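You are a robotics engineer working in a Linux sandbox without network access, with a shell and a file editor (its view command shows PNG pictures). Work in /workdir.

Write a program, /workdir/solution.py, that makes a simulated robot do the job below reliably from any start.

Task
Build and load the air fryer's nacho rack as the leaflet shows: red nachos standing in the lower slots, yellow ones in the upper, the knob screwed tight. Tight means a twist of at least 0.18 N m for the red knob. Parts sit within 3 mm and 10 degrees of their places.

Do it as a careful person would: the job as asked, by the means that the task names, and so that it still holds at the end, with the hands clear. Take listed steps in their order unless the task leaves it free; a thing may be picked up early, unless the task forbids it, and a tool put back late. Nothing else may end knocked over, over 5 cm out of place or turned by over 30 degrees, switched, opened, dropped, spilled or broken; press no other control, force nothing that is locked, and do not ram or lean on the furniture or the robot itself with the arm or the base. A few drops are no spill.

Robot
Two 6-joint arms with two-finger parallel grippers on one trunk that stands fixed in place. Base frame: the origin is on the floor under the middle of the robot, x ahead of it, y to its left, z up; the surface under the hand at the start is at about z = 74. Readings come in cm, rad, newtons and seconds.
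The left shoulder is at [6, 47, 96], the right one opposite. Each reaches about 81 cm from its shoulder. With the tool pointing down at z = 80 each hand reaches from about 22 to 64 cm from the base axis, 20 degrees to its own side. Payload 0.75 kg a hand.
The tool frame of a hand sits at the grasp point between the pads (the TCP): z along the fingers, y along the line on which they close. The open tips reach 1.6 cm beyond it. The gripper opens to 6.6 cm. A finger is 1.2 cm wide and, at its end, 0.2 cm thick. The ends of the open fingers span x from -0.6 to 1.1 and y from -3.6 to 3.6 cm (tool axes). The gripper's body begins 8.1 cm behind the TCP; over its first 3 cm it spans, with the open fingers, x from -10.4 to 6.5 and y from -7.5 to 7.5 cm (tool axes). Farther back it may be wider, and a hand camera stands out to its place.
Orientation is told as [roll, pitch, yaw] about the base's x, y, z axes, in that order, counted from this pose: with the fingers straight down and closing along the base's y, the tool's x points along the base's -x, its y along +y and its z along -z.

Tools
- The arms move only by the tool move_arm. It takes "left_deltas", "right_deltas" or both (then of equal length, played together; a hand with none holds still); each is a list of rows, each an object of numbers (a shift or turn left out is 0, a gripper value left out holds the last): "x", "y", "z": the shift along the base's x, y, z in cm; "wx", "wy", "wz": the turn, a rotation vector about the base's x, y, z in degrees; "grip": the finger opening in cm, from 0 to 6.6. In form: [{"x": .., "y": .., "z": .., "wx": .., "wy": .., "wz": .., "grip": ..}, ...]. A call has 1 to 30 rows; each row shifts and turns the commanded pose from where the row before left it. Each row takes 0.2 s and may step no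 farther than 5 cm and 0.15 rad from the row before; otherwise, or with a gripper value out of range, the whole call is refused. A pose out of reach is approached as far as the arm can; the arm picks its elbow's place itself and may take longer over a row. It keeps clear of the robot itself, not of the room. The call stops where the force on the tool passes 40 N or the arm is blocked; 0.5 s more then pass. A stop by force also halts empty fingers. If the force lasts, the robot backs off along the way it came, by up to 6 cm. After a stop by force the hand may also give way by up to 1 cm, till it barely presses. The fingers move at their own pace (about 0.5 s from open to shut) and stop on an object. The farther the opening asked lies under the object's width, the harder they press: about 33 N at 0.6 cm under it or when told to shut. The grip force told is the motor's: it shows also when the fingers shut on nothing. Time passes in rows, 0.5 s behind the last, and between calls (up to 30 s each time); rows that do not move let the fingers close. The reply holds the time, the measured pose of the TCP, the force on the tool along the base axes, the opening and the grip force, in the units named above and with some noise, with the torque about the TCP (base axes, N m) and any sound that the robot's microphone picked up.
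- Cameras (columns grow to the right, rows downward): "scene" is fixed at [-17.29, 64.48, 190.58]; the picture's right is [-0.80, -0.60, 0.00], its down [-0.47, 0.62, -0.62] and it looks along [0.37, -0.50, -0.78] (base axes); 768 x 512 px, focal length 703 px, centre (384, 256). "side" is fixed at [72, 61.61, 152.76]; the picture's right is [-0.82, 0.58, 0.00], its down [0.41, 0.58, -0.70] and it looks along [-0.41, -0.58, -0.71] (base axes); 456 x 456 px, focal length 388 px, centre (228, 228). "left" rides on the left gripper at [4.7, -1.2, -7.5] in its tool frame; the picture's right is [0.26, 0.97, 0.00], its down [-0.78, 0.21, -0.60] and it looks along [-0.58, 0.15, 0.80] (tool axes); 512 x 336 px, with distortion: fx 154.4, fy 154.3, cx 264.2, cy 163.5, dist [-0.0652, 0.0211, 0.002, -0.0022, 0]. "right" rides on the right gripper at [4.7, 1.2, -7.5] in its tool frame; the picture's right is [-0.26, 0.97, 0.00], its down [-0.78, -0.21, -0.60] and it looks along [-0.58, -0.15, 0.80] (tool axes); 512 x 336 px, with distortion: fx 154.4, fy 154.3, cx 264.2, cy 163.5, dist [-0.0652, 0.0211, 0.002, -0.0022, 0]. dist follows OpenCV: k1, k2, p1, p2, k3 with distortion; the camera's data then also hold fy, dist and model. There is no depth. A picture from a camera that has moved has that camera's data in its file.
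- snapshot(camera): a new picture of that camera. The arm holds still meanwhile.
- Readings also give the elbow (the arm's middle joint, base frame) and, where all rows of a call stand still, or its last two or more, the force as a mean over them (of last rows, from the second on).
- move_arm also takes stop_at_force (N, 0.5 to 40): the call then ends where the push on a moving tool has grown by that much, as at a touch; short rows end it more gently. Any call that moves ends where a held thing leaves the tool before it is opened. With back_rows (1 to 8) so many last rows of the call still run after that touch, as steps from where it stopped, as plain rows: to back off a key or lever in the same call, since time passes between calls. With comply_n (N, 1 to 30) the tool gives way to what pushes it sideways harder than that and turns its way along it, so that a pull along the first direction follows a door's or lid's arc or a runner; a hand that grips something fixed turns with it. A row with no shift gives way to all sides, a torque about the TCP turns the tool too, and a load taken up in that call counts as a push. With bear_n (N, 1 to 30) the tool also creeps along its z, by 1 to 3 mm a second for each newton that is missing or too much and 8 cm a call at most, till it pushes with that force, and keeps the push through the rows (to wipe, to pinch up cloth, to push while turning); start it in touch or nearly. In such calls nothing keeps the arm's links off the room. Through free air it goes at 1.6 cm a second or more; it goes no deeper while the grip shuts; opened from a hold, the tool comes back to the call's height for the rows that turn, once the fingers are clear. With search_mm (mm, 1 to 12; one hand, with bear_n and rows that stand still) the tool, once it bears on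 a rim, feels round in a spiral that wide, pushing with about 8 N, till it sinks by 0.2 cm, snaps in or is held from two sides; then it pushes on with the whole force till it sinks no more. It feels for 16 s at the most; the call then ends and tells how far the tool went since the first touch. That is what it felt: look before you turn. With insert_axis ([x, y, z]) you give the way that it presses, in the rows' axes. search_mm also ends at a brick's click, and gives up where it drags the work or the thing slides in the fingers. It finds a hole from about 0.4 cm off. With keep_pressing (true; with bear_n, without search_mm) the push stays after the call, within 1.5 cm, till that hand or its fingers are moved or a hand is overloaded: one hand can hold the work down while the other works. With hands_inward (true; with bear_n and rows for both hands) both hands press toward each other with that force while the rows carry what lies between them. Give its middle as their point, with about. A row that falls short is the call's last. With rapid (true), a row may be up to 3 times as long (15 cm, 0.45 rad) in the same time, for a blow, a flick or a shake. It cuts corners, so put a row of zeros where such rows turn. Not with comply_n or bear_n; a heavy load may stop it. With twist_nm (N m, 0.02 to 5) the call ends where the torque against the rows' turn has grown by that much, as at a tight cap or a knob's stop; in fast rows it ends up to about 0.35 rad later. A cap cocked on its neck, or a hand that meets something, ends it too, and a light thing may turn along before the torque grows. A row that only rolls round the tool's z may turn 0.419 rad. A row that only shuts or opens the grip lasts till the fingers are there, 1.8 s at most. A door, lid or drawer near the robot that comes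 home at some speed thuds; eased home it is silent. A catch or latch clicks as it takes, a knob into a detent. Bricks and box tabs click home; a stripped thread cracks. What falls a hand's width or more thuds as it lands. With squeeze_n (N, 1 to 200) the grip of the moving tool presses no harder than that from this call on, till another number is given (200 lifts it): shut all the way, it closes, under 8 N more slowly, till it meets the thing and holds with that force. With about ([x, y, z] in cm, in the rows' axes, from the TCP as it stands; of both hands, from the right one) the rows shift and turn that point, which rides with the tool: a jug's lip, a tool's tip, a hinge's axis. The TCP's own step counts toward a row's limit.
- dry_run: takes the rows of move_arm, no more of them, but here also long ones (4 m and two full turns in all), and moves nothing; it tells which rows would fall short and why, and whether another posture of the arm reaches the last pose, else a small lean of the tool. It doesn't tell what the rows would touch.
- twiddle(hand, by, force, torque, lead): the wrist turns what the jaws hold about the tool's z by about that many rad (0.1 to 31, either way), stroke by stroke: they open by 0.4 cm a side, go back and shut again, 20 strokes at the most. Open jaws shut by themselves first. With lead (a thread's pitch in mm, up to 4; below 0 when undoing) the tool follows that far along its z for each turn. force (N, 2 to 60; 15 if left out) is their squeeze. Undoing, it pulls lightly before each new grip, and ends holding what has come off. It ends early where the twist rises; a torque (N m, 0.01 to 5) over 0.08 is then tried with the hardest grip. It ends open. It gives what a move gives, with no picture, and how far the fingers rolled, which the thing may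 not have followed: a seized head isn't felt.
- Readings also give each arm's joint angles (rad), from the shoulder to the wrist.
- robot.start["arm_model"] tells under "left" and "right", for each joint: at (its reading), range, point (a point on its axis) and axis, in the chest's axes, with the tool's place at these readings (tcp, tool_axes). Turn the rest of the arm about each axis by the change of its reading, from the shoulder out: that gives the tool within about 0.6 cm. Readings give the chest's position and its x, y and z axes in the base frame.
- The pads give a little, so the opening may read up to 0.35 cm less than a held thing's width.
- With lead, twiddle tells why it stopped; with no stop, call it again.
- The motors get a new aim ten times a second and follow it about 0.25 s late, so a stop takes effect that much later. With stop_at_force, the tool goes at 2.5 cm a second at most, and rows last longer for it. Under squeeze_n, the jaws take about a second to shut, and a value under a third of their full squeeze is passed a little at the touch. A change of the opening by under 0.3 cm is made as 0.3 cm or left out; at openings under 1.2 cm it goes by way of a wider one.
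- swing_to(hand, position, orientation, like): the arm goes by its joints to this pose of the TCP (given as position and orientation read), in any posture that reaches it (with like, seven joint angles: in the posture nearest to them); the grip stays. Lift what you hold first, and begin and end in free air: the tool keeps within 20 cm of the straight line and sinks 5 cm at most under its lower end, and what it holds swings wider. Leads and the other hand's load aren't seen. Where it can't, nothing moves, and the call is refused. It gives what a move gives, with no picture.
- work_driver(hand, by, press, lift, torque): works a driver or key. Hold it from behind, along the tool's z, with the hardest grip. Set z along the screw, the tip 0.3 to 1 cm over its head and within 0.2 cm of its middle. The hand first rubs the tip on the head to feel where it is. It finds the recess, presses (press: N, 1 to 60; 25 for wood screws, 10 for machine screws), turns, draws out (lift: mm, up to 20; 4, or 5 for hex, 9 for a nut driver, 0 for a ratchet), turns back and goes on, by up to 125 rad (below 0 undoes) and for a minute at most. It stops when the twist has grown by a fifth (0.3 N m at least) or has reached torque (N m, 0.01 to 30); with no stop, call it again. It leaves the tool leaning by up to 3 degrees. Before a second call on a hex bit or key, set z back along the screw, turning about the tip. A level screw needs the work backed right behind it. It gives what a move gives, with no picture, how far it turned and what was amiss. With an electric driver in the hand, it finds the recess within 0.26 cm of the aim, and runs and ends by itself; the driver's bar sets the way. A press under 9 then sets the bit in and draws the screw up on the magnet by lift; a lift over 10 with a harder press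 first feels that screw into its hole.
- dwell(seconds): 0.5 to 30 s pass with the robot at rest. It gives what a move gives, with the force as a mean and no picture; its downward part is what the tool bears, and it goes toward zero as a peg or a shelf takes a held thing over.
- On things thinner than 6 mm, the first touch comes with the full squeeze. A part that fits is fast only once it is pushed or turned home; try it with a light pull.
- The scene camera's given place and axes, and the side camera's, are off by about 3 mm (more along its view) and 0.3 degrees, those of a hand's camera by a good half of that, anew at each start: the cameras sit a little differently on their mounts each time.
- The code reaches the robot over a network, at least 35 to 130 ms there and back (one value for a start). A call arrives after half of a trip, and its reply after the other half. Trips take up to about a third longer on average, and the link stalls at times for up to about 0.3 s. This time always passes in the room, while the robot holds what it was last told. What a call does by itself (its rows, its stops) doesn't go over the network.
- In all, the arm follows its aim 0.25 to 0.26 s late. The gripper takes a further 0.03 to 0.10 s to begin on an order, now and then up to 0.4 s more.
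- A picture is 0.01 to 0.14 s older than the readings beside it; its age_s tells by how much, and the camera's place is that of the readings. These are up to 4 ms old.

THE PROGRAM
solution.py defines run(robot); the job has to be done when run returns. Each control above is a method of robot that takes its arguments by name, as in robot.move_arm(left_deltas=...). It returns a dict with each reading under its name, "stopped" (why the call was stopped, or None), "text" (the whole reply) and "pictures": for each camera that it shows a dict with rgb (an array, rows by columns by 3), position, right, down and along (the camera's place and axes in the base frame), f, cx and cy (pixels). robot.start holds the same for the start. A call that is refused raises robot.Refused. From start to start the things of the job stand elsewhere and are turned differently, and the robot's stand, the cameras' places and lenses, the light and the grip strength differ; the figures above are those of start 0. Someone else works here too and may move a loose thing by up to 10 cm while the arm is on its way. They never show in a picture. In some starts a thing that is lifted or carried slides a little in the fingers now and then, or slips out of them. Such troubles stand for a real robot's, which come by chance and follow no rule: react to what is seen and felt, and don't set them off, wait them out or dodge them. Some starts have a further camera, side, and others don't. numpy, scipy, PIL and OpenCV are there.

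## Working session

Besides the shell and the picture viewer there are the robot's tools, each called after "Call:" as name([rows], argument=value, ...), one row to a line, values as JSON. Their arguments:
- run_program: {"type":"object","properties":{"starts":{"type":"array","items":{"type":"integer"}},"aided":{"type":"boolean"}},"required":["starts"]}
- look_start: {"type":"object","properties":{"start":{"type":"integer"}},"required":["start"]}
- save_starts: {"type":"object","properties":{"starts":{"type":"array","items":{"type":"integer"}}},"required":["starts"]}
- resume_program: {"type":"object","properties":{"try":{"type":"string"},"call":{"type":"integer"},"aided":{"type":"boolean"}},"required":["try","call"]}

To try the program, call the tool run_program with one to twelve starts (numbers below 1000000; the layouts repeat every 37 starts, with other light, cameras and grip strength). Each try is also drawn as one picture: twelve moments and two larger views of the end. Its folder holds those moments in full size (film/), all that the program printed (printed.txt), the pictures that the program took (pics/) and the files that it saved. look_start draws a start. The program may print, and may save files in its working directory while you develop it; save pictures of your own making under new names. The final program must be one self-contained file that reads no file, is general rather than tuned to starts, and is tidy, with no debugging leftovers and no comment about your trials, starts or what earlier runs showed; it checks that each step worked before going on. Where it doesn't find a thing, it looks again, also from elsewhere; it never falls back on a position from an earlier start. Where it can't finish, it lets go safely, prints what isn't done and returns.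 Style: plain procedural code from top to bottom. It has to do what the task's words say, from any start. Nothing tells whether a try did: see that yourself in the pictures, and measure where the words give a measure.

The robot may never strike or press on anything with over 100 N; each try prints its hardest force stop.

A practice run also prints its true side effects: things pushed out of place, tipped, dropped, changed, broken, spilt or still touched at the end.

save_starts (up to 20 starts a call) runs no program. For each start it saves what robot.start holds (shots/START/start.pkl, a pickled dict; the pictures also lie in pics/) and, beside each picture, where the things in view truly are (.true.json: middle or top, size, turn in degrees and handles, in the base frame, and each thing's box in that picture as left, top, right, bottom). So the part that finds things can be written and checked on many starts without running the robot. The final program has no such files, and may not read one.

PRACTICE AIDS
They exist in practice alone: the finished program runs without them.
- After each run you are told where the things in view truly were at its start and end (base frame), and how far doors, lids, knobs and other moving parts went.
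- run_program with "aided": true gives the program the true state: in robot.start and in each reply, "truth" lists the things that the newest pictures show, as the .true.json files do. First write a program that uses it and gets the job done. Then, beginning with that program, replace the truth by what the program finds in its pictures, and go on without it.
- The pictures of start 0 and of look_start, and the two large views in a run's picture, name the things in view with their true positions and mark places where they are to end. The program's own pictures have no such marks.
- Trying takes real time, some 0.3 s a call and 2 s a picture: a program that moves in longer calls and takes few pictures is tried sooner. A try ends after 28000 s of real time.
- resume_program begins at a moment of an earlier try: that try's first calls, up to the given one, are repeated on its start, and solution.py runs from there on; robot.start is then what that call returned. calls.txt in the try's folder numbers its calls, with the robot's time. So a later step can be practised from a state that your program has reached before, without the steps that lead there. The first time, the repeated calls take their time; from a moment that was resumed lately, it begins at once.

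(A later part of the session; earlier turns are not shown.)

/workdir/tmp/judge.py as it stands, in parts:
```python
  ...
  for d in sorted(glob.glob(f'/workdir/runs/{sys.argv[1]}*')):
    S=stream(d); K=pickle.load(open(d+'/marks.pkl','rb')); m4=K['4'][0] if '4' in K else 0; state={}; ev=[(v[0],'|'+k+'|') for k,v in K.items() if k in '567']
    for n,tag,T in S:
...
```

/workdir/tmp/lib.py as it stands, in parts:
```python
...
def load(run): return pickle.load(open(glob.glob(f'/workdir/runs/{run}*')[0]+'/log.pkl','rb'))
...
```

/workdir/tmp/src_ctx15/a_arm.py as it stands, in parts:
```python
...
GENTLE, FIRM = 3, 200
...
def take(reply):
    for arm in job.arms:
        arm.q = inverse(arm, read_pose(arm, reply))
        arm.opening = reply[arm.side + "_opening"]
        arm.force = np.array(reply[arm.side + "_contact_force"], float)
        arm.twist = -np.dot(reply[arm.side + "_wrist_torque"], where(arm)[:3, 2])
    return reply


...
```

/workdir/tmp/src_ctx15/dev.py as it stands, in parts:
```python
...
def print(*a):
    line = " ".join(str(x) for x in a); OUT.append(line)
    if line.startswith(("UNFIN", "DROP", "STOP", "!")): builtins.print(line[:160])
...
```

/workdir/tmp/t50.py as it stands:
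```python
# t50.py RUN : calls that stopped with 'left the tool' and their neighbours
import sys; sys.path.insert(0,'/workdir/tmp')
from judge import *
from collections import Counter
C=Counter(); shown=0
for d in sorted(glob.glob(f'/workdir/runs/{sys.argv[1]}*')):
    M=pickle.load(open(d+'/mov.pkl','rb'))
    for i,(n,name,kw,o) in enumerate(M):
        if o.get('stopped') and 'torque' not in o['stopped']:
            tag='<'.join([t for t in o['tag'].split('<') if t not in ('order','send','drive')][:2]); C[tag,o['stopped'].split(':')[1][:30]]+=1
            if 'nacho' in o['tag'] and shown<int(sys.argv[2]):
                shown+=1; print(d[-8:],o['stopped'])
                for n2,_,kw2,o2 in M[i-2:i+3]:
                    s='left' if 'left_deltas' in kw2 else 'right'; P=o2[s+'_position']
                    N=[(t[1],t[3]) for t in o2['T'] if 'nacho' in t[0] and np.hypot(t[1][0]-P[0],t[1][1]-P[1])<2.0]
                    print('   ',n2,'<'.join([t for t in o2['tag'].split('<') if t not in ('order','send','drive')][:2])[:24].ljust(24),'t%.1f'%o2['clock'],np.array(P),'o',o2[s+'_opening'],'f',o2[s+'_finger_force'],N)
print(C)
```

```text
truly, at the end (base frame, cm): black drip pan middle [34.4, -4.1, 79.1], turned -89.0 degrees; round slotted rack middle [34.3, -4.0, 81.8], turned -89.0 degrees; round slotted rack middle [34.4, -4.0, 76.1], turned -89.0 degrees; black riser middle [34.4, -4.1, 79.0], turned 59.0 degrees; red chilli nacho middle [30.7, -0.4, 77.7], turned -42.0 degrees; red chilli nacho middle [34.3, 1.1, 77.7], turned -89.0 degrees; red chilli nacho middle [29.0, -4.1, 77.7], turned 1.0 degrees; red chilli nacho middle [38.0, -0.2, 77.7], turned -134.0 degrees; red chilli nacho middle [30.7, -7.8, 77.7], turned -134.0 degrees; red chilli nacho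 middle [34.5, -9.3, 77.7], turned -89.0 degrees; red chilli nacho middle [39.8, -3.9, 77.7], turned 180.0 degrees; red chilli nacho middle [38.2, -7.8, 77.7], turned -44.0 degrees; yellow corn nacho middle [30.5, -0.4, 83.4], turned -44.0 degrees; yellow corn nacho middle [34.2, 1.2, 83.4], turned -89.0 degrees; yellow corn nacho middle [29.1, -4.2, 83.4], turned 1.0 degrees; yellow corn nacho middle [38.0, -0.2, 83.4], turned -134.0 degrees
STOPPED 380 stopped in row 1 (left hand): the held thing left the tool; the comman
STOPPED 497 stopped in row 1 (right hand): the held thing left the tool; the comma
STOPPED 782 stopped in row 1 (right hand): the held thing left the tool; the comma
STOPPED 1024 stopped in row 17 (right hand): the torque grew by the amount asked; t
STOPPED 1081 stopped in row 1 (left hand): the held thing left the tool; the comman
STOPPED 1169 stopped in row 1 (right hand): the held thing left the tool; the comma
STOPPED 1197 stopped in row 1 (right hand): the held thing left the tool; the comma
STOPPED 1225 stopped in row 1 (right hand): the held thing left the tool; the comma
STOPPED 1254 stopped in row 1 (right hand): the held thing left the tool; the comma

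start 1041: the program ran to its end; ended at 1930 s after 1317 calls; force stops 0; side effects: none; picture: runs/063_start1041/film.png
truly, at the start (base frame, cm): black drip pan middle [47.0, 2.0, 79.1], turned -90.0 degrees; round slotted rack middle [38.0, 24.4, 75.0], turned -84.0 degrees; round slotted rack middle [36.1, -17.1, 75.0], turned -82.0 degrees; black riser middle [55.6, 17.7, 75.8], turned -95.0 degrees; red chilli nacho middle [35.0, 43.4, 77.5], turned -98.0 degrees; red chilli nacho middle [41.1, 42.5, 77.5], turned -98.0 degrees; red chilli nacho middle [44.2, 42.1, 77.5], turned -98.0 degrees; red chilli nacho middle [53.4, 40.7, 77.5], turned -98.0 degrees; red chilli nacho middle [38.4, -33.2, 77.5], turned -95.0 degrees; red chilli nacho middle [47.7, -34.1, 77.5], turned -95.0 degrees; red chilli nacho middle [50.8, -34.4, 77.5], turned -95.0 degrees; red chilli nacho middle [56.9, -35.0, 77.5], turned -95.0 degrees; yellow corn nacho middle [38.0, 43.0, 77.5], turned -98.0 degrees; yellow corn nacho middle [47.2, 41.6, 77.5], turned -98.0 degrees; yellow corn nacho middle [50.3, 41.2, 77.5], turned -98.0 degrees; yellow corn nacho middle [56.4, 40.3, 77.5], turned -98.0 degrees
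truly, at the end (base frame, cm): black drip pan middle [33.5, 2.7, 79.1], turned -89.0 degrees; round slotted rack middle [33.5, 2.7, 76.1], turned -89.0 degrees; round slotted rack middle [33.5, 2.7, 81.8], turned -89.0 degrees; black riser middle [33.5, 2.7, 79.0], turned -122.0 degrees; red chilli nacho middle [37.2, 6.5, 77.7], turned 46.0 degrees; red chilli nacho middle [38.8, 2.9, 77.7], turned -178.0 degrees; red chilli nacho middle [33.4, 8.0, 77.7], turned -89.0 degrees; red chilli nacho middle [29.6, 6.3, 77.7], turned 136.0 degrees; red chilli nacho middle [33.6, -2.5, 77.7], turned -89.0 degrees; red chilli nacho middle [28.2, 2.6, 77.7], turned -179.0 degrees; red chilli nacho middle [37.4, -0.9, 77.7], turned -43.0 degrees; yellow corn nacho middle [37.1, 6.6, 83.4], turned -133.0 degrees; yellow corn nacho middle [38.9, 2.9, 83.4], turned 2.0 degrees; yellow corn nacho middle [29.6, 6.4, 83.4], turned 137.0 degrees; yellow corn nacho middle [33.3, 8.1, 83.4], turned 91.0 degrees; yellow corn nacho middle [29.8, -1.3, 83.4], turned -134.0 degrees
STOPPED 322 stopped in row 1 (right hand): the held thing left the tool; the comma
STOPPED 323 stopped in row 2 (right hand): the held thing left the tool; the comma
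STOPPED 352 stopped in row 1 (right hand): the held thing left the tool; the comma
STOPPED 380 stopped in row 1 (right hand): the held thing left the tool; the comma
STOPPED 410 stopped in row 1 (right hand): the held thing left the tool; the comma
STOPPED 534 stopped in row 1 (left hand): the held thing left the tool; the comman
STOPPED 563 stopped in row 1 (left hand): the held thing left the tool; the comman
STOPPED 591 stopped in row 1 (left hand): the held thing left the tool; the comman
STOPPED 791 stopped in row 6 (left hand): the held thing left the tool; the comman
DROPPED 791 2.65 [51.58 23.52 89.8 ]
STOPPED 963 stopped in row 18 (left hand): the torque grew by the amount asked; th
STOPPED 1196 stopped in row 1 (left hand): the held thing left the tool; the comman
STOPPED 1231 stopped in row 1 (left hand): the held thing left the tool; the comman

start 1039: the program ran to its end; ended at 2032 s after 1496 calls; force stops 0; side effects: none; picture: runs/063_start1039/film.png
truly, at the start (base frame, cm): black drip pan middle [44.0, 0.7, 79.1], turned -90.0 degrees; round slotted rack middle [59.2, 21.0, 75.0], turned 100.0 degrees; round slotted rack middle [50.8, -19.1, 75.0], turned 85.0 degrees; black riser middle [30.7, -4.2, 75.8], turned -123.0 degrees; red chilli nacho middle [43.9, 36.4, 77.5], turned -91.0 degrees; red chilli nacho middle [50.1, 36.3, 77.5], turned -91.0 degrees; red chilli nacho middle [53.2, 36.2, 77.5], turned -91.0 degrees; red chilli nacho middle [62.5, 36.1, 77.5], turned -91.0 degrees; red chilli nacho middle [42.5, -34.0, 77.5], turned -92.0 degrees; red chilli nacho middle [51.8, -34.3, 77.5], turned -92.0 degrees; red chilli nacho middle [54.9, -34.4, 77.5], turned -92.0 degrees; red chilli nacho middle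 [61.1, -34.7, 77.5], turned -92.0 degrees; yellow corn nacho middle [47.0, 36.3, 77.5], turned -91.0 degrees; yellow corn nacho middle [56.3, 36.2, 77.5], turned -91.0 degrees; yellow corn nacho middle [59.4, 36.1, 77.5], turned -91.0 degrees; yellow corn nacho middle [65.6, 36.0, 77.5], turned -91.0 degrees
truly, at the end (base frame, cm): black drip pan middle [37.4, -2.6, 79.1], turned -89.0 degrees; round slotted rack middle [37.3, -2.6, 81.8], turned 91.0 degrees; round slotted rack middle [37.3, -2.6, 76.1], turned 90.0 degrees; black riser middle [37.3, -2.6, 79.0], turned -131.0 degrees; red chilli nacho middle [33.3, 1.0, 77.7], turned -45.0 degrees; red chilli nacho middle [37.3, 2.6, 77.7], turned -90.0 degrees; red chilli nacho middle [32.2, -2.6, 77.7], turned 0.0 degrees; red chilli nacho middle [41.1, 1.2, 77.7], turned -135.0 degrees; red chilli nacho middle [33.7, -6.3, 77.7], turned -134.0 degrees; red chilli nacho middle [37.3, -7.8, 77.7], turned -90.0 degrees; red chilli nacho middle [41.1, -6.3, 77.7], turned -45.0 degrees; red chilli nacho middle [42.7, -2.6, 77.7], turned -180.0 degrees; yellow corn nacho middle [33.6, -6.4, 83.4], turned -134.0 degrees; yellow corn nacho middle [37.3, 2.7, 83.4], turned -89.0 degrees; yellow corn nacho middle [31.9, -2.7, 83.4], turned 1.0 degrees; yellow corn nacho middle [33.4, 1.1, 83.4], turned -44.0 degrees
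STOPPED 395 stopped in row 1 (left hand): the held thing left the tool; the comman
STOPPED 423 stopped in row 1 (left hand): the held thing left the tool; the comman
STOPPED 450 stopped in row 1 (left hand): the held thing left the tool; the comman
STOPPED 479 stopped in row 1 (left hand): the held thing left the tool; the comman
STOPPED 511 stopped in row 1 (right hand): the held thing left the tool; the comma
STOPPED 540 stopped in row 1 (right hand): the held thing left the tool; the comma
STOPPED 566 stopped in row 1 (right hand): the held thing left the tool; the comma
STOPPED 595 stopped in row 1 (right hand): the held thing left the tool; the comma
STOPPED 672 stopped in row 1 (right hand): the held thing left the tool; the comma
STOPPED 724 stopped in row 1 (right hand): the held thing left the tool; the comma
STOPPED 814 stopped in row 1 (right hand): the held thing left the tool; the comma
STOPPED 1013 stopped in row 17 (right hand): the torque grew by the amount asked; t
STOPPED 1040 stopped in row 1 (left hand): the held thing left the tool; the comman
STOPPED 1085 stopped in row 1 (left hand): the held thing left the tool; the comman
STOPPED 1114 stopped in row 1 (left hand): the held thing left the tool; the comman
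STOPPED 1170 stopped in row 1 (left hand): the held thing left the tool; the comman
STOPPED 1198 stopped in row 1 (right hand): the held thing left the tool; the comma
STOPPED 1247 stopped in row 1 (right hand): the held thing left the tool; the comma
STOPPED 1278 stopped in row 1 (right hand): the held thing left the tool; the comma
STOPPED 1310 stopped in row 1 (right hand): the held thing left the tool; the comma

start 1062: the program ran to its end; ended at 1954 s after 1431 calls; force stops 0; side effects: none; picture: runs/063_start1062/film.png
truly, at the start (base frame, cm): black drip pan middle [57.0, 2.0, 79.1], turned -90.0 degrees; round slotted rack middle [45.8, 22.0, 75.0], turned -81.0 degrees; round slotted rack middle [45.8, -18.0, 75.0], turned -76.0 degrees; black riser middle [40.6, 3.3, 75.8], turned 154.0 degrees; red chilli nacho middle [40.3, 43.3, 77.5], turned -104.0 degrees; red chilli nacho middle [46.3, 41.8, 77.5], turned -104.0 degrees; red chilli nacho middle [49.3, 41.0, 77.5], turned -104.0 degrees; red chilli nacho middle [58.4, 38.8, 77.5], turned -104.0 degrees; red chilli nacho middle [47.1, -34.6, 77.5], turned -88.0 degrees; red chilli nacho middle [56.4, -34.3, 77.5], turned -88.0 degrees; red chilli nacho middle [59.5, -34.2, 77.5], turned -88.0 degrees; red chilli nacho middle [65.7, -34.0, 77.5], turned -88.0 degrees; yellow corn nacho middle [43.3, 42.5, 77.5], turned -104.0 degrees; yellow corn nacho middle [52.4, 40.3, 77.5], turned -104.0 degrees; yellow corn nacho middle [55.4, 39.5, 77.5], turned -104.0 degrees; yellow corn nacho middle [61.4, 38.0, 77.5], turned -104.0 degrees
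truly, at the end (base frame, cm): black drip pan middle [40.2, -4.1, 79.1], turned -98.0 degrees; round slotted rack middle [40.2, -4.1, 81.8], turned -98.0 degrees; round slotted rack middle [40.2, -4.1, 76.1], turned -98.0 degrees; black riser middle [40.2, -4.2, 79.0], turned 151.0 degrees; red chilli nacho middle [36.0, -7.3, 77.7], turned 37.0 degrees; red chilli nacho middle [40.9, 1.0, 77.7], turned 82.0 degrees; red chilli nacho middle [34.9, -3.3, 77.7], turned 172.0 degrees; red chilli nacho middle [37.0, 0.1, 77.7], turned 127.0 degrees; red chilli nacho middle [39.4, -9.2, 77.7], turned -98.0 degrees; red chilli nacho middle [43.3, -8.3, 77.7], turned -53.0 degrees; red chilli nacho middle [45.6, -4.8, 77.7], turned 172.0 degrees; red chilli nacho middle [44.3, -1.0, 77.7], turned -144.0 degrees; yellow corn nacho middle [36.1, -7.2, 83.4], turned 37.0 degrees; yellow corn nacho middle [40.9, 1.3, 83.4], turned 83.0 degrees; yellow corn nacho middle [34.8, -3.3, 83.4], turned 173.0 degrees; yellow corn nacho middle [37.1, 0.1, 83.4], turned 128.0 degrees
STOPPED 450 stopped in row 1 (left hand): the held thing left the tool; the comman
STOPPED 483 stopped in row 1 (left hand): the held thing left the tool; the comman
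STOPPED 536 stopped in row 1 (left hand): the held thing left the tool; the comman
STOPPED 567 stopped in row 1 (right hand): the held thing left the tool; the comma
STOPPED 598 stopped in row 1 (right hand): the held thing left the tool; the comma
STOPPED 629 stopped in row 1 (right hand): the held thing left the tool; the comma
STOPPED 1065 stopped in row 16 (right hand): the torque grew by the amount asked; t

start 1095: the program ran to its end; ended at 1911 s after 1440 calls; force stops 0; side effects: none; picture: runs/063_start1095/film.png
truly, at the start (base frame, cm): black drip pan middle [47.0, 7.0, 79.1], turned -90.0 degrees; round slotted rack middle [36.1, 26.8, 75.0], turned -81.0 degrees; round slotted rack middle [37.5, -12.5, 75.0], turned -78.0 degrees; black riser middle [33.6, 4.1, 75.8], turned -92.0 degrees; red chilli nacho middle [27.7, 46.7, 77.5], turned -97.0 degrees; red chilli nacho middle [33.8, 45.9, 77.5], turned -97.0 degrees; red chilli nacho middle [36.9, 45.5, 77.5], turned -97.0 degrees; red chilli nacho middle [46.1, 44.3, 77.5], turned -97.0 degrees; red chilli nacho middle [38.4, -28.6, 77.5], turned -102.0 degrees; red chilli nacho middle [47.5, -30.5, 77.5], turned -102.0 degrees; red chilli nacho middle [50.5, -31.1, 77.5], turned -102.0 degrees; red chilli nacho middle [56.6, -32.4, 77.5], turned -102.0 degrees; yellow corn nacho middle [30.7, 46.3, 77.5], turned -97.0 degrees; yellow corn nacho middle [40.0, 45.1, 77.5], turned -97.0 degrees; yellow corn nacho middle [43.0, 44.7, 77.5], turned -97.0 degrees; yellow corn nacho middle [49.2, 43.9, 77.5], turned -97.0 degrees
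truly, at the end (base frame, cm): black drip pan middle [33.6, -1.4, 79.1], turned -86.0 degrees; round slotted rack middle [33.6, -1.4, 81.8], turned -87.0 degrees; round slotted rack middle [33.6, -1.4, 76.1], turned -87.0 degrees; black riser middle [33.6, -1.4, 79.0], turned -92.0 degrees; red chilli nacho middle [29.8, 2.1, 77.7], turned 138.0 degrees; red chilli nacho middle [33.4, 4.0, 77.7], turned 91.0 degrees; red chilli nacho middle [28.5, -1.6, 77.7], turned -176.0 degrees; red chilli nacho middle [30.2, -5.3, 77.7], turned 48.0 degrees; red chilli nacho middle [33.9, -6.8, 77.7], turned -86.0 degrees; red chilli nacho middle [37.4, -4.9, 77.7], turned -42.0 degrees; red chilli nacho middle [38.9, -1.2, 77.7], turned -177.0 degrees; red chilli nacho middle [37.3, 2.6, 77.7], turned -132.0 degrees; yellow corn nacho middle [29.8, 2.2, 83.4], turned 138.0 degrees; yellow corn nacho middle [33.4, 3.8, 83.4], turned 92.0 degrees; yellow corn nacho middle [28.5, -1.6, 83.4], turned -177.0 degrees; yellow corn nacho middle [37.3, 2.5, 83.4], turned 48.0 degrees
STOPPED 391 stopped in row 1 (left hand): the held thing left the tool; the comman
STOPPED 423 stopped in row 1 (left hand): the held thing left the tool; the comman
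STOPPED 450 stopped in row 1 (left hand): the held thing left the tool; the comman
STOPPED 667 stopped in row 1 (right hand): the held thing left the tool; the comma
STOPPED 685 stopped in row 1 (right hand): the held thing left the tool; the comma
STOPPED 866 stopped in row 10 (left hand): the held thing left the tool; the comma
DROPPED 866 2.4 [35.58 23.8  90.45]
STOPPED 1061 stopped in row 16 (right hand): the torque grew by the amount asked; t

start 1104: the program ran to its end; ended at 2179 s after 1484 calls; force stops 0; side effects: none; picture: runs/063_start1104/film.png
truly, at the start (base frame, cm): black drip pan middle [56.2, -7.5, 79.1], turned -88.0 degrees; round slotted rack middle [44.0, 12.5, 75.0], turned -178.0 degrees; round slotted rack middle [47.5, -27.5, 75.0], turned -78.0 degrees; black riser middle [42.4, -11.0, 75.8], turned -52.0 degrees; red chilli nacho middle [47.8, 27.2, 77.5], turned -84.0 degrees; red chilli nacho middle [54.0, 27.9, 77.5], turned -84.0 degrees; red chilli nacho middle [57.1, 28.2, 77.5], turned -84.0 degrees; red chilli nacho middle [66.3, 29.2, 77.5], turned -84.0 degrees; red chilli nacho middle [48.0, -42.9, 77.5], turned -91.0 degrees; red chilli nacho middle [57.3, -43.1, 77.5], turned -91.0 degrees; red chilli nacho middle [60.4, -43.2, 77.5], turned -91.0 degrees; red chilli nacho middle [66.6, -43.4, 77.5], turned -91.0 degrees; yellow corn nacho middle [50.9, 27.5, 77.5], turned -84.0 degrees; yellow corn nacho middle [60.2, 28.5, 77.5], turned -84.0 degrees; yellow corn nacho middle [63.2, 28.9, 77.5], turned -84.0 degrees; yellow corn nacho middle [69.4, 29.6, 77.5], turned -84.0 degrees
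truly, at the end (base frame, cm): black drip pan middle [42.0, -6.9, 79.1], turned -87.0 degrees; round slotted rack middle [42.0, -6.8, 81.8], turned -87.0 degrees; round slotted rack middle [42.0, -6.8, 76.1], turned -87.0 degrees; black riser middle [42.0, -6.9, 79.0], turned -38.0 degrees; red chilli nacho middle [38.4, -10.7, 77.7], turned -133.0 degrees; red chilli nacho middle [41.7, -1.6, 77.7], turned -88.0 degrees; red chilli nacho middle [42.2, -12.1, 77.7], turned -87.0 degrees; red chilli nacho middle [38.1, -3.2, 77.7], turned -42.0 degrees; red chilli nacho middle [36.8, -7.0, 77.7], turned -177.0 degrees; red chilli nacho middle [45.7, -10.3, 77.7], turned 137.0 degrees; red chilli nacho middle [47.3, -6.6, 77.7], turned -179.0 degrees; red chilli nacho middle [45.4, -3.0, 77.7], turned -132.0 degrees; yellow corn nacho middle [38.3, -10.8, 83.4], turned -132.0 degrees; yellow corn nacho middle [41.6, -1.7, 83.4], turned -87.0 degrees; yellow corn nacho middle [36.6, -7.1, 83.4], turned -177.0 degrees; yellow corn nacho middle [38.0, -3.4, 83.4], turned -42.0 degrees
STOPPED 424 stopped in row 1 (left hand): the held thing left the tool; the comman
STOPPED 475 stopped in row 1 (right hand): the held thing left the tool; the comma
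STOPPED 502 stopped in row 1 (left hand): the held thing left the tool; the comman
STOPPED 528 stopped in row 1 (right hand): the held thing left the tool; the comma
STOPPED 556 stopped in row 1 (left hand): the held thing left the tool; the comman
STOPPED 587 stopped in row 1 (right hand): the held thing left the tool; the comma
STOPPED 616 stopped in row 1 (right hand): the held thing left the tool; the comma
STOPPED 647 stopped in row 1 (right hand): the held thing left the tool; the comma
STOPPED 693 stopped in row 1 (right hand): the held thing left the tool; the comma
STOPPED 1026 stopped in row 14 (right hand): the torque grew by the amount asked; t
STOPPED 1081 stopped in row 1 (left hand): the held thing left the tool; the comman
STOPPED 1137 stopped in row 1 (left hand): the held thing left the tool; the comman
STOPPED 1164 stopped in row 1 (right hand): the held thing left the tool; the comma
STOPPED 1196 stopped in row 1 (left hand): the held thing left the tool; the comman
STOPPED 1253 stopped in row 1 (right hand): the held thing left the tool; the comma
STOPPED 1312 stopped in row 1 (right hand): the held thing left the tool; the comma
STOPPED 1394 stopped in row 1 (right hand): the held thing left the tool; the comma

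start 1107: the program ran to its end; ended at 1587 s after 1203 calls; force stops 0; side effects: none; picture: runs/063_start1107/film.png
truly, at the start (base frame, cm): black drip pan middle [52.0, 7.0, 79.1], turned -90.0 degrees; round slotted rack middle [41.9, 27.7, 75.0], turned -73.0 degrees; round slotted rack middle [45.2, -13.0, 75.0], turned 86.0 degrees; black riser middle [60.3, 27.3, 75.8], turned 66.0 degrees; red chilli nacho middle [41.6, 43.8, 77.5], turned -76.0 degrees; red chilli nacho middle [47.6, 45.3, 77.5], turned -76.0 degrees; red chilli nacho middle [50.6, 46.1, 77.5], turned -76.0 degrees; red chilli nacho middle [59.6, 48.3, 77.5], turned -76.0 degrees; red chilli nacho middle [36.8, -28.0, 77.5], turned -99.0 degrees; red chilli nacho middle [46.0, -29.4, 77.5], turned -99.0 degrees; red chilli nacho middle [49.0, -29.9, 77.5], turned -99.0 degrees; red chilli nacho middle [55.2, -30.8, 77.5], turned -99.0 degrees; yellow corn nacho middle [44.6, 44.5, 77.5], turned -76.0 degrees; yellow corn nacho middle [53.6, 46.8, 77.5], turned -76.0 degrees; yellow corn nacho middle [56.6, 47.6, 77.5], turned -76.0 degrees; yellow corn nacho middle [62.7, 49.1, 77.5], turned -76.0 degrees
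truly, at the end (base frame, cm): black drip pan middle [35.8, -1.3, 79.1], turned -95.0 degrees; round slotted rack middle [35.8, -1.3, 81.8], turned -97.0 degrees; round slotted rack middle [35.8, -1.3, 76.1], turned 84.0 degrees; black riser middle [35.7, -1.3, 79.0], turned 23.0 degrees; red chilli nacho middle [32.5, 2.9, 77.7], turned -51.0 degrees; red chilli nacho middle [36.4, 4.0, 77.7], turned -96.0 degrees; red chilli nacho middle [30.5, -0.7, 77.7], turned -6.0 degrees; red chilli nacho middle [39.9, 2.1, 77.7], turned -142.0 degrees; red chilli nacho middle [31.6, -4.6, 77.7], turned -140.0 degrees; red chilli nacho middle [35.1, -6.6, 77.7], turned -96.0 degrees; red chilli nacho middle [41.2, -1.8, 77.7], turned 174.0 degrees; red chilli nacho middle [39.1, -5.5, 77.7], turned -51.0 degrees; yellow corn nacho middle [32.5, 3.0, 83.4], turned -51.0 degrees; yellow corn nacho middle [36.5, 4.0, 83.4], turned -97.0 degrees; yellow corn nacho middle [30.5, -0.7, 83.4], turned -7.0 degrees; yellow corn nacho middle [40.0, 2.0, 83.4], turned -142.0 degrees
STOPPED 169 stopped in row 8 (right hand): the held thing left the tool; the comma
DROPPED 169 0.95 [36.04 -1.3  83.15]
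STOPPED 184 stopped in row 8 (right hand): the held thing left the tool; the comma
DROPPED 184 0.95 [36.16 -1.61 83.16]
STOPPED 417 stopped in row 1 (left hand): the held thing left the tool; the comman
STOPPED 447 stopped in row 1 (left hand): the held thing left the tool; the comman
STOPPED 532 stopped in row 1 (right hand): the held thing left the tool; the comma
STOPPED 560 stopped in row 1 (right hand): the held thing left the tool; the comma
STOPPED 589 stopped in row 1 (right hand): the held thing left the tool; the comma
STOPPED 646 stopped in row 1 (right hand): the held thing left the tool; the comma
STOPPED 901 stopped in row 15 (right hand): the torque grew by the amount asked; t
STOPPED 928 stopped in row 1 (left hand): the held thing left the tool; the comman
STOPPED 955 stopped in row 1 (left hand): the held thing left the tool; the comman
STOPPED 981 stopped in row 1 (left hand): the held thing left the tool; the comman
STOPPED 1010 stopped in row 1 (left hand): the held thing left the tool; the comman
STOPPED 1064 stopped in row 1 (right hand): the held thing left the tool; the comma
STOPPED 1094 stopped in row 1 (right hand): the held thing left the tool; the comma
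STOPPED 1121 stopped in row 1 (right hand): the held thing left the tool; the comma

start 1108: the program ran to its end; ended at 1762 s after 1292 calls; force stops 0; side effects: none; picture: runs/063_start1108/film.png
truly, at the start (base frame, cm): black drip pan middle [47.0, -8.0, 79.1], turned -90.0 degrees; round slotted rack middle [37.5, 11.5, 75.0], turned -78.0 degrees; round slotted rack middle [37.6, -28.9, 75.0], turned -89.0 degrees; black riser middle [34.9, -7.0, 75.8], turned -1.0 degrees; red chilli nacho middle [31.9, 31.4, 77.5], turned -100.0 degrees; red chilli nacho middle [38.0, 30.3, 77.5], turned -100.0 degrees; red chilli nacho middle [41.0, 29.7, 77.5], turned -100.0 degrees; red chilli nacho middle [50.2, 28.1, 77.5], turned -100.0 degrees; red chilli nacho middle [36.8, -47.1, 77.5], turned -90.0 degrees; red chilli nacho middle [46.1, -47.1, 77.5], turned -90.0 degrees; red chilli nacho middle [49.2, -47.1, 77.5], turned -90.0 degrees; red chilli nacho middle [55.4, -47.1, 77.5], turned -90.0 degrees; yellow corn nacho middle [34.9, 30.9, 77.5], turned -100.0 degrees; yellow corn nacho middle [44.1, 29.2, 77.5], turned -100.0 degrees; yellow corn nacho middle [47.1, 28.6, 77.5], turned -100.0 degrees; yellow corn nacho middle [53.2, 27.5, 77.5], turned -100.0 degrees
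truly, at the end (base frame, cm): black drip pan middle [33.1, -7.4, 79.1], turned -90.0 degrees; round slotted rack middle [33.1, -7.3, 81.8], turned -90.0 degrees; round slotted rack middle [33.2, -7.3, 76.1], turned -90.0 degrees; black riser middle [33.2, -7.3, 79.0], turned 50.0 degrees; red chilli nacho middle [37.0, -3.5, 77.7], turned -135.0 degrees; red chilli nacho middle [29.5, -11.0, 77.7], turned -135.0 degrees; red chilli nacho middle [29.4, -3.5, 77.7], turned -45.0 degrees; red chilli nacho middle [33.2, -2.1, 77.7], turned -90.0 degrees; red chilli nacho middle [33.2, -12.7, 77.7], turned -90.0 degrees; red chilli nacho middle [38.5, -7.3, 77.7], turned -180.0 degrees; red chilli nacho middle [27.9, -7.1, 77.7], turned -180.0 degrees; red chilli nacho middle [36.9, -11.1, 77.7], turned 135.0 degrees; yellow corn nacho middle [37.0, -3.5, 83.4], turned -135.0 degrees; yellow corn nacho middle [33.1, -2.0, 83.4], turned -90.0 degrees; yellow corn nacho middle [29.5, -11.1, 83.4], turned -135.0 degrees; yellow corn nacho middle [29.3, -3.5, 83.4], turned -45.0 degrees
STOPPED 319 stopped in row 1 (left hand): the held thing left the tool; the comman
STOPPED 433 stopped in row 1 (right hand): the held thing left the tool; the comma
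STOPPED 460 stopped in row 1 (left hand): the held thing left the tool; the comman
STOPPED 515 stopped in row 1 (right hand): the held thing left the tool; the comma
STOPPED 862 stopped in row 15 (right hand): the torque grew by the amount asked; t
STOPPED 975 stopped in row 1 (left hand): the held thing left the tool; the comman
STOPPED 1003 stopped in row 1 (right hand): the held thing left the tool; the comma
STOPPED 1031 stopped in row 1 (left hand): the held thing left the tool; the comman
STOPPED 1115 stopped in row 1 (right hand): the held thing left the tool; the comma
STOPPED 1144 stopped in row 1 (right hand): the held thing left the tool; the comma

start 1078: the program ran to its end; ended at 1765 s after 1296 calls; force stops 0; side effects: none; picture: runs/063_start1078/film.png
truly, at the start (base frame, cm): black drip pan middle [47.0, 2.0, 79.1], turned -90.0 degrees; round slotted rack middle [38.0, 24.4, 75.0], turned -84.0 degrees; round slotted rack middle [36.1, -17.1, 75.0], turned -82.0 degrees; black riser middle [55.6, 17.7, 75.8], turned -95.0 degrees; red chilli nacho middle [35.0, 43.4, 77.5], turned -98.0 degrees; red chilli nacho middle [41.1, 42.5, 77.5], turned -98.0 degrees; red chilli nacho middle [44.2, 42.1, 77.5], turned -98.0 degrees; red chilli nacho middle [53.4, 40.7, 77.5], turned -98.0 degrees; red chilli nacho middle [38.4, -33.2, 77.5], turned -95.0 degrees; red chilli nacho middle [47.7, -34.1, 77.5], turned -95.0 degrees; red chilli nacho middle [50.8, -34.4, 77.5], turned -95.0 degrees; red chilli nacho middle [56.9, -35.0, 77.5], turned -95.0 degrees; yellow corn nacho middle [38.0, 43.0, 77.5], turned -98.0 degrees; yellow corn nacho middle [47.2, 41.6, 77.5], turned -98.0 degrees; yellow corn nacho middle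 [50.3, 41.2, 77.5], turned -98.0 degrees; yellow corn nacho middle [56.4, 40.3, 77.5], turned -98.0 degrees
truly, at the end (base frame, cm): black drip pan middle [33.7, 3.3, 79.1], turned -84.0 degrees; round slotted rack middle [33.8, 3.3, 76.1], turned -85.0 degrees; round slotted rack middle [33.7, 3.3, 81.8], turned -85.0 degrees; black riser middle [33.8, 3.4, 79.0], turned -126.0 degrees; red chilli nacho middle [37.1, 7.4, 77.7], turned -130.0 degrees; red chilli nacho middle [39.0, 3.8, 77.7], turned 6.0 degrees; red chilli nacho middle [33.3, 8.6, 77.7], turned -84.0 degrees; red chilli nacho middle [29.8, 6.7, 77.7], turned 140.0 degrees; red chilli nacho middle [30.4, -0.7, 77.7], turned -130.0 degrees; red chilli nacho middle [34.2, -1.9, 77.7], turned -85.0 degrees; red chilli nacho middle [28.6, 2.8, 77.7], turned -176.0 degrees; red chilli nacho middle [37.8, 0.1, 77.7], turned -40.0 degrees; yellow corn nacho middle [37.2, 7.3, 83.4], turned -130.0 degrees; yellow corn nacho middle [39.1, 3.7, 83.4], turned 5.0 degrees; yellow corn nacho middle [29.8, 6.7, 83.4], turned 140.0 degrees; yellow corn nacho middle [33.1, 8.6, 83.4], turned 95.0 degrees
STOPPED 342 stopped in row 1 (right hand): the held thing left the tool; the comma
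STOPPED 375 stopped in row 1 (right hand): the held thing left the tool; the comma
STOPPED 403 stopped in row 1 (right hand): the held thing left the tool; the comma
STOPPED 432 stopped in row 1 (right hand): the held thing left the tool; the comma
STOPPED 461 stopped in row 1 (left hand): the held thing left the tool; the comman
STOPPED 462 stopped in row 1 (left hand): the held thing left the tool; the comman
STOPPED 490 stopped in row 1 (left hand): the held thing left the tool; the comman
STOPPED 524 stopped in row 1 (left hand): the held thing left the tool; the comman
STOPPED 554 stopped in row 1 (left hand): the held thing left the tool; the comman
STOPPED 649 stopped in row 1 (left hand): the held thing left the tool; the comman
STOPPED 908 stopped in row 13 (left hand): the torque grew by the amount asked; th
STOPPED 966 stopped in row 1 (right hand): the held thing left the tool; the comma
STOPPED 1055 stopped in row 1 (left hand): the held thing left the tool; the comman
STOPPED 1085 stopped in row 1 (left hand): the held thing left the tool; the comman
STOPPED 1114 stopped in row 1 (left hand): the held thing left the tool; the comman
STOPPED 1142 stopped in row 1 (left hand): the held thing left the tool; the comman
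STOPPED 1242 stopped in row 1 (left hand): the held thing left the tool; the comman
```

```bash
cd /workdir; python3 tmp/judge.py 063 2>&1 | cut -c1-220; python3 tmp/t50.py 063 3 | cut -c1-200
```

```text
tart1039 12 worst 0.29 {'r5': [0.08, 0.28, 0.0, 9.0]} |5| |6| 
      1383 +r5 squeeze<pinch_nacho<centre_nacho<fill_tier<real_run<experiment |7|
tart1041 12 worst 0.15 {} |5| |6| |7|
tart1058 12 worst 0.15 {} |5| |6| |7|
tart1062 12 worst 0.16 {} |5| |6| |7|
tart1067 12 worst 0.25 {'r5': [-0.05, 0.24, 0.0, 5.0]} |5| |6| 
      1176 +r5 squeeze<pinch_nacho<take_nacho<move_nacho<fill_tier<real_run |7|
tart1070 12 worst 0.21 {} |5| |6| |7|
tart1071 12 worst 0.20 {} |5| |6| |7|
tart1078 12 worst 0.22 {} |5| |6| |7|
tart1095 12 worst 0.21 {} |5| |6| |7|
tart1104 12 worst 0.24 {} |5| |6| |7|
tart1107 12 worst 0.15 {} |5| |6| |7|
tart1108 12 worst 0.20 {'r6': [0.0, -0.2, 0.0, 9.0]} |5| |6| 
      1003 +r6 squeeze<pinch_nacho<take_nacho<move_nacho<fill_tier<real_run |7|
tart1039 stopped in row 1 (left hand): the held thing left the tool; the commanded pose is now the measured one
    393 squeeze<pinch_nacho      t508.6 [40.05 36.48 78.64] o 0.73 f 0.0 [([40.1, 36.6, 77.5], 0)]
    394 squeeze<pinch_nacho      t510.1 [39.98 36.58 78.61] o 0.17 f 21.9 [([40.0, 36.6, 77.5], 1)]
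    395 glide<take_nacho         t511.3 [39.85 36.61 78.8 ] o 0.15 f 22.4 [([39.9, 36.6, 77.7], 1)]
    396 squeeze<take_nacho       t512.1 [39.86 36.61 78.8 ] o 0.15 f 21.8 [([39.9, 36.6, 77.7], 1)]
    397 glide<travel             t517.8 [32.83  0.97 81.76] o 0.15 f 21.8 [([32.9, 1.0, 80.3], 1)]
tart1039 stopped in row 1 (left hand): the held thing left the tool; the commanded pose is now the measured one
    421 squeeze<pinch_nacho      t541.7 [45.81 36.41 78.58] o 0.73 f 0.0 [([45.8, 36.4, 77.5], 0)]
    422 squeeze<pinch_nacho      t542.8 [45.83 36.41 78.57] o 0.15 f 22.0 [([45.8, 36.4, 77.5], 0)]
    423 glide<take_nacho         t544.0 [45.62 36.44 78.66] o 0.15 f 22.2 [([45.6, 36.4, 77.5], 0)]
    424 squeeze<take_nacho       t544.8 [45.61 36.44 78.65] o 0.15 f 22.0 [([45.6, 36.4, 77.5], 0)]
    425 glide<travel             t550.4 [37.2   2.83 82.05] o 0.15 f 22.0 [([37.3, 2.8, 80.1], 3)]
tart1039 stopped in row 1 (left hand): the held thing left the tool; the commanded pose is now the measured one
    448 lower<pinch_nacho        t573.0 [48.48 36.45 78.62] o 2.36 f 0.1 [([48.5, 36.4, 77.5], 0)]
    449 squeeze<pinch_nacho      t574.0 [48.26 36.47 78.46] o 0.73 f 0.1 [([48.5, 36.4, 77.5], 0)]
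    450 squeeze<pinch_nacho      t575.7 [48.23 36.47 78.43] o 0.26 f 2.5 [([48.3, 36.4, 77.5], 0)]
    451 glide<take_nacho         t576.9 [48.02 36.49 80.6 ] o 0.26 f 2.6 [([48.0, 36.4, 79.6], 0)]
    452 squeeze<take_nacho       t582.5 [48.17 36.4  80.85] o 0.26 f 2.6 [([48.2, 36.3, 79.9], 0)]
Counter({('squeeze<pinch_nacho', ' the held thing left the tool;'): 112, ('glide<take_nacho', ' the held thing left the tool;'): 15, ('centre_nacho<fill_tier', ' the held thing left the tool;'): 4, ('
```

```bash
cd /workdir
cat > tmp/t51.py <<'E'
import sys; sys.path.insert(0,'/workdir/tmp')
from judge import *
for run in sys.argv[1:]:
  rows=[]
  for d in sorted(glob.glob(f'/workdir/runs/{run}*')):
    M=pickle.load(open(d+'/mov.pkl','rb'))
    for i,(n,name,kw,o) in enumerate(M):
        if 'squeeze<pinch_nacho' in o['tag']:
            s='left' if 'left_deltas' in kw else 'right'; P=o[s+'_position']; g=kw[s+'_deltas'][0]['grip']
            if g>0.5: continue
            pan=[t for t in o['T'] if 'pan' in t[0]]; p0=[t for t in M[i-1][3]['T'] if 'pan' in t[0]]
            tier=P[2]>83
            if tier: rows.append((d[-4:],n,'c' if 'centre' in o['tag'] else 't',o[s+'_opening'],o[s+'_finger_force'],round(o['clock']-M[i-1][3]['clock'],1),bool(o.get('stopped'))))
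  print(run,len(rows),'hard',sum(r[4]>10 for r in rows),'centre',sum(r[2]=='c' for r in rows))
  print(' '.join(f'{r[0]}:{r[1]}{r[2]}/{r[4]:.0f}{"s" if r[6] else ""}' for r in rows))
E
python3 tmp/t51.py 061 063
python3 - <<'E'
import pickle,numpy as np
for s,n0 in ((1039,1383),(1067,1176),(1108,1003)):
    M=pickle.load(open(f'/workdir/runs/063_start{s}/mov.pkl','rb'))
    for n,name,kw,o in M:
        if n0-2<=n<=n0+1:
            sd='left' if 'left_deltas' in kw else 'right'; P=o[sd+'_position']
            N=[(t[1],t[3]) for t in o['T'] if 'yellow' in t[0] and np.hypot(t[1][0]-P[0],t[1][1]-P[1])<2.5]
            print(s,n,kw[sd+'_deltas'][0].get('grip'),P,'o',o[sd+'_opening'],'f',o[sd+'_finger_force'],N,[t[1:3] for t in o['T'] if 'pan' in t[0]],bool(o['stopped']))
E
```

```text
061 27 hard 6 centre 16
t261:1195c/3 t261:1212c/14 t261:1228c/4 t265:1095t/32 t265:1144t/3 t265:1318c/6 t265:1332c/4 t269:1179c/3 t270:1138c/2 t270:1165c/12 t273:1073t/4 t273:1243c/3 t276:923t/9 t276:977t/15 t276:1147c/22 t279:1069t/13 t279:1118t/3 t280:1100t/4 t280:1268c/4 t283:1103t/4 t283:1156t/4s t283:1329c/3 t284:1107t/4 t284:1287c/3 t284:1300c/5 t287:1071c/6 t287:1085c/4
063 48 hard 9 centre 40
1039:1141t/3 1039:1347c/3 1039:1364c/22 1039:1383c/3 1039:1398c/2 1039:1413c/22 1039:1437c/2 1039:1457c/2 1041:1231c/4s 1041:1257c/4 1058:1203c/5 1062:1176t/4 1062:1357c/4 1062:1374c/5 1062:1392c/4 1067:1176t/4 1067:1367t/2 1067:1432c/26 1067:1447c/4 1067:1462c/3 1070:1225c/3 1071:1289c/4 1071:1306c/4 1078:1177c/3 1078:1194c/2 1078:1209c/23 1078:1224c/3 1078:1242c/23s 1078:1257c/3 1095:1383c/4 1095:1403c/4 1095:1424c/4 1104:1110t/5 1104:1164t/4s 1104:1348c/4 1104:1364c/5 1104:1378c/5 1104:1394c/4s 1104:1424c/3 1107:1154c/4 1107:1170c/27 1107:1187c/3 1108:947t/28 1108:1003t/4s 1108:1183c/3 1108:1200c/28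 1108:1228c/4 1108:1256c/28
1039 1381 None [37.04, 3.2, 85.6] o 2.98 f 0.0 [([37.2, 2.8, 83.4], 0)] [([37.4, -2.7, 79.1], -89.0)] False
1039 1382 0.8 [37.03, 3.12, 85.48] o 0.75 f 0.1 [([37.2, 2.8, 83.4], 0)] [([37.4, -2.7, 79.1], -89.0)] False
1039 1383 0.15 [37.04, 2.94, 85.08] o 0.2 f 3.0 [([37.2, 2.8, 83.4], 0)] [([37.4, -2.6, 79.1], -89.0)] False
1039 1384 None [36.99, 2.76, 85.11] o 0.2 f 2.7 [([37.1, 2.6, 83.4], 0)] [([37.4, -2.6, 79.1], -89.0)] False
1067 1174 None [37.61, -2.3, 85.31] o 3.0 f 0.0 [([37.8, -2.5, 83.4], 0)] [([41.7, -6.3, 79.1], -89.0)] False
1067 1175 0.8 [37.63, -2.26, 85.25] o 0.82 f 0.1 [([37.8, -2.5, 83.4], 0)] [([41.7, -6.3, 79.1], -89.0)] False
1067 1176 0.15 [37.59, -2.29, 85.25] o 0.2 f 4.4 [([37.6, -2.6, 83.4], 0)] [([41.7, -6.4, 79.1], -88.0)] False
1067 1177 None [37.67, -2.04, 87.97] o 0.2 f 3.8 [([37.7, -2.4, 86.1], 0)] [([41.7, -6.4, 79.1], -88.0)] False
1108 1001 None [29.02, -3.19, 85.71] o 3.05 f 0.1 [([29.0, -3.7, 83.4], 0)] [([33.0, -7.5, 79.1], -89.0)] False
1108 1002 0.8 [29.14, -3.13, 85.72] o 0.89 f 0.2 [([29.1, -3.6, 83.4], 2)] [([33.0, -7.5, 79.1], -89.0)] False
1108 1003 0.15 [29.12, -3.12, 85.75] o 0.22 f 3.9 [([29.3, -3.4, 83.4], 0)] [([33.1, -7.4, 79.1], -90.0)] True
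1108 1004 None [29.1, -3.25, 87.81] o 0.22 f 3.9 [([29.2, -3.5, 85.5], 1)] [([33.1, -7.4, 79.1], -90.0)] False
```

```bash
cd /workdir; cat > tmp/t52.py <<'E'
import sys,glob,re,numpy as np
np.set_printoptions(precision=2,suppress=True,linewidth=170)
for run in sys.argv[1:]:
  first={'r':[],'y':[]}; errs=[]
  for d in sorted(glob.glob(f'/workdir/runs/{run}*')):
    phase='r'; seen=set()
    for l in open(d+'/out.txt'):
        if l.startswith('MARK 6'): phase='y'
        if l.startswith('inspect'):
            m=re.match(r'inspect \d+ \d (\[.*?\]) (\[.*?\]) \[',l)
            if not m: continue
            S,T=eval(m[1]),eval(m[2])
            if all(S) and phase not in seen: seen.add(phase); first[phase]+=[s[0] for s in S]
            if phase=='y': errs+=[s[0]-t for s,t in zip(S,T) if s and t is not None]
  for p in 'ry':
    a=np.array(first[p]); print(run,p,len(a),'mean %.3f sd %.3f'%(a.mean(),a.std()),[int((abs(a)>t).sum()) for t in (.15,.18,.2,.22,.25,.3)])
  e=np.array(errs); print('  meas-true',len(e),'%.3f %.3f'%(e.mean(),e.std()),abs(e).max())
E
python3 tmp/t52.py 059 061 063; grep -h "^fix\|^inspect" runs/063_start1039/out.txt | tail -16 | cut -c1-230;  grep -c "^wiggle" runs/063*/out.txt | tr '\n' ' '
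```

```text
059 r 96 mean -0.033 sd 0.146 [33, 22, 15, 14, 12, 5]
059 y 88 mean -0.014 sd 0.152 [24, 18, 17, 13, 10, 5]
  meas-true 151 -0.015 0.044 0.13
061 r 96 mean -0.054 sd 0.141 [32, 25, 18, 15, 9, 5]
061 y 96 mean 0.016 sd 0.116 [13, 11, 9, 6, 5, 2]
  meas-true 94 -0.012 0.054 0.13999999999999999
063 r 96 mean -0.047 sd 0.136 [25, 19, 13, 11, 8, 3]
063 y 96 mean -0.004 sd 0.146 [33, 23, 14, 9, 5, 4]
  meas-true 127 -0.008 0.052 0.14
inspect 658 3 [(-0.15, 0), (0.08, 0), (-0.15, 0), (0.11, 8), (0.07, 2), (-0.12, 0), (-0.04, 0), (0.13, 0)] [-0.1, 0.15, -0.1, 0.08, 0.1, -0.21, -0.1, 0.22] [-90.0, 100.0, 91.0]
fix [0] [3]
inspect 711 3 [(0.04, 8), (0.07, 0), (-0.15, -1), (0.11, -8), (-0.14, 2), (-0.15, -1), (-0.08, -6), (0.17, 0)] [0.11, 0.07, -0.2, 0.02, -0.2, -0.14, 0.01, 0.15] [-90.0, 100.0, 91.0]
fix [2, 7] [0, 3, 6]
inspect 777 3 [(-0.01, -9), (0.03, 0), (-0.11, 0), (0.12, 1), (-0.13, 2), (-0.14, 0), (-0.06, 1), (0.01, 0)] [0.01, 0.0, -0.2, 0.07, -0.1, -0.14, 0.0, 0.0] [-90.0, 100.0, 90.0]
fix [] [0]
inspect 800 3 [(-0.02, 0), (0.06, 0), (-0.08, 0), (0.09, 2), (-0.12, 2), (-0.16, -1), (-0.07, 2), (-0.0, 0)] [0.0, 0.0, -0.2, 0.07, -0.1, -0.14, 0.0, 0.0] [-90.0, 100.0, 90.0]
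fix [5] []
inspect 830 3 [(0.0, 1), (0.03, 0), (-0.09, -1), (0.12, 2), (-0.11, 2), (-0.02, 0), (-0.07, 0), (0.04, 1)] [0.1, 0.07, -0.2, 0.0, -0.2, -0.07, 0.0, 0.07] [-90.0, 100.0, 90.0]
fix [] []
inspect 1335 3 [(-0.33, 1), (-0.19, 0), (0.16, -1), (0.19, 0), (0.06, 0), (-0.19, -2), (0.12, -1), (-0.04, -1)] [None, None, 0.1, 0.22, 0.1, -0.21, None, None] [-89.0, 91.0, 90.0]
fix [0, 1, 2, 3, 5] []
inspect 1427 3 [(0.17, 0), (0.14, 0), (-0.18, -1), (0.03, -1), (0.05, 1), (0.04, -1), (0.13, -1), (-0.01, 0)] [None, None, -0.2, 0.08, 0.1, 0.0, None, None] [-89.0, 91.0, 91.0]
fix [0, 2] []
inspect 1471 3 [(-0.05, 1), (0.06, 0), (-0.05, 0), (0.05, 0), (0.03, 0), (0.06, -1), (0.14, 0), (0.01, 0)] [None, None, 0.0, 0.08, 0.1, 0.0, None, None] [-89.0, 91.0, 90.0]
fix [] []
runs/063_start1039/out.txt:0 runs/063_start1041/out.txt:1 runs/063_start1058/out.txt:0 runs/063_start1062/out.txt:1 runs/063_start1067/out.txt:0 runs/063_start1070/out.txt:0 runs/063_start1071/out.txt:0 runs/063_start1078/out.txt:1 runs/063_start1095/out.txt:0 runs/063_start1104/out.txt:2 runs/063_start1107/out.txt:0 runs/063_start1108/out.txt:0 
```

```bash
cd /workdir; cat > tmp/t53.py <<'E'
import sys; sys.path.insert(0,'/workdir/tmp')
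from judge import *
from collections import Counter
# pan shifts during finger moves on the upper tier, and the biggest contact forces
for run in sys.argv[1:]:
  C=Counter(); N=Counter(); big=[]
  for d in sorted(glob.glob(f'/workdir/runs/{run}*')):
    M=pickle.load(open(d+'/mov.pkl','rb')); K=pickle.load(open(d+'/marks.pkl','rb')); m6=K['6'][0]
    for i,(n,name,kw,o) in enumerate(M):
        s='left' if 'left_deltas' in kw else 'right'
        tag='<'.join([t for t in o['tag'].split('<') if t not in ('order','send','drive')][:3])
        f=np.linalg.norm(o[s+'_contact_force'])
        if f>33: big.append((d[-4:],n,tag,round(f)))
        if n<m6: continue
        p=[t for t in o['T'] if 'pan' in t[0]]; q=[t for t in M[i-1][3]['T'] if 'pan' in t[0]]
        N[tag]+=1
        if p and q and np.hypot(*np.subtract(p[0][1],q[0][1])[:2])>0.05: C[tag]+=1
  print(run,{k:(v,N[k]) for k,v in C.most_common()}); print('  big',Counter(b[2] for b in big).most_common(8), sorted(big,key=lambda b:-b[3])[:4])
E
python3 tmp/t53.py 061 063
```

```text
061 {'lower<set_nacho<move_nacho': (5, 822), 'squeeze<pinch_nacho<centre_nacho': (2, 16)}
  big [] []
063 {'squeeze<pinch_nacho<centre_nacho': (2, 80), 'squeeze<pinch_nacho<take_nacho': (2, 208), 'lower<set_nacho<move_nacho': (2, 843), 'bear<ease_off<open_to': (1, 113)}
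  big [] []
```

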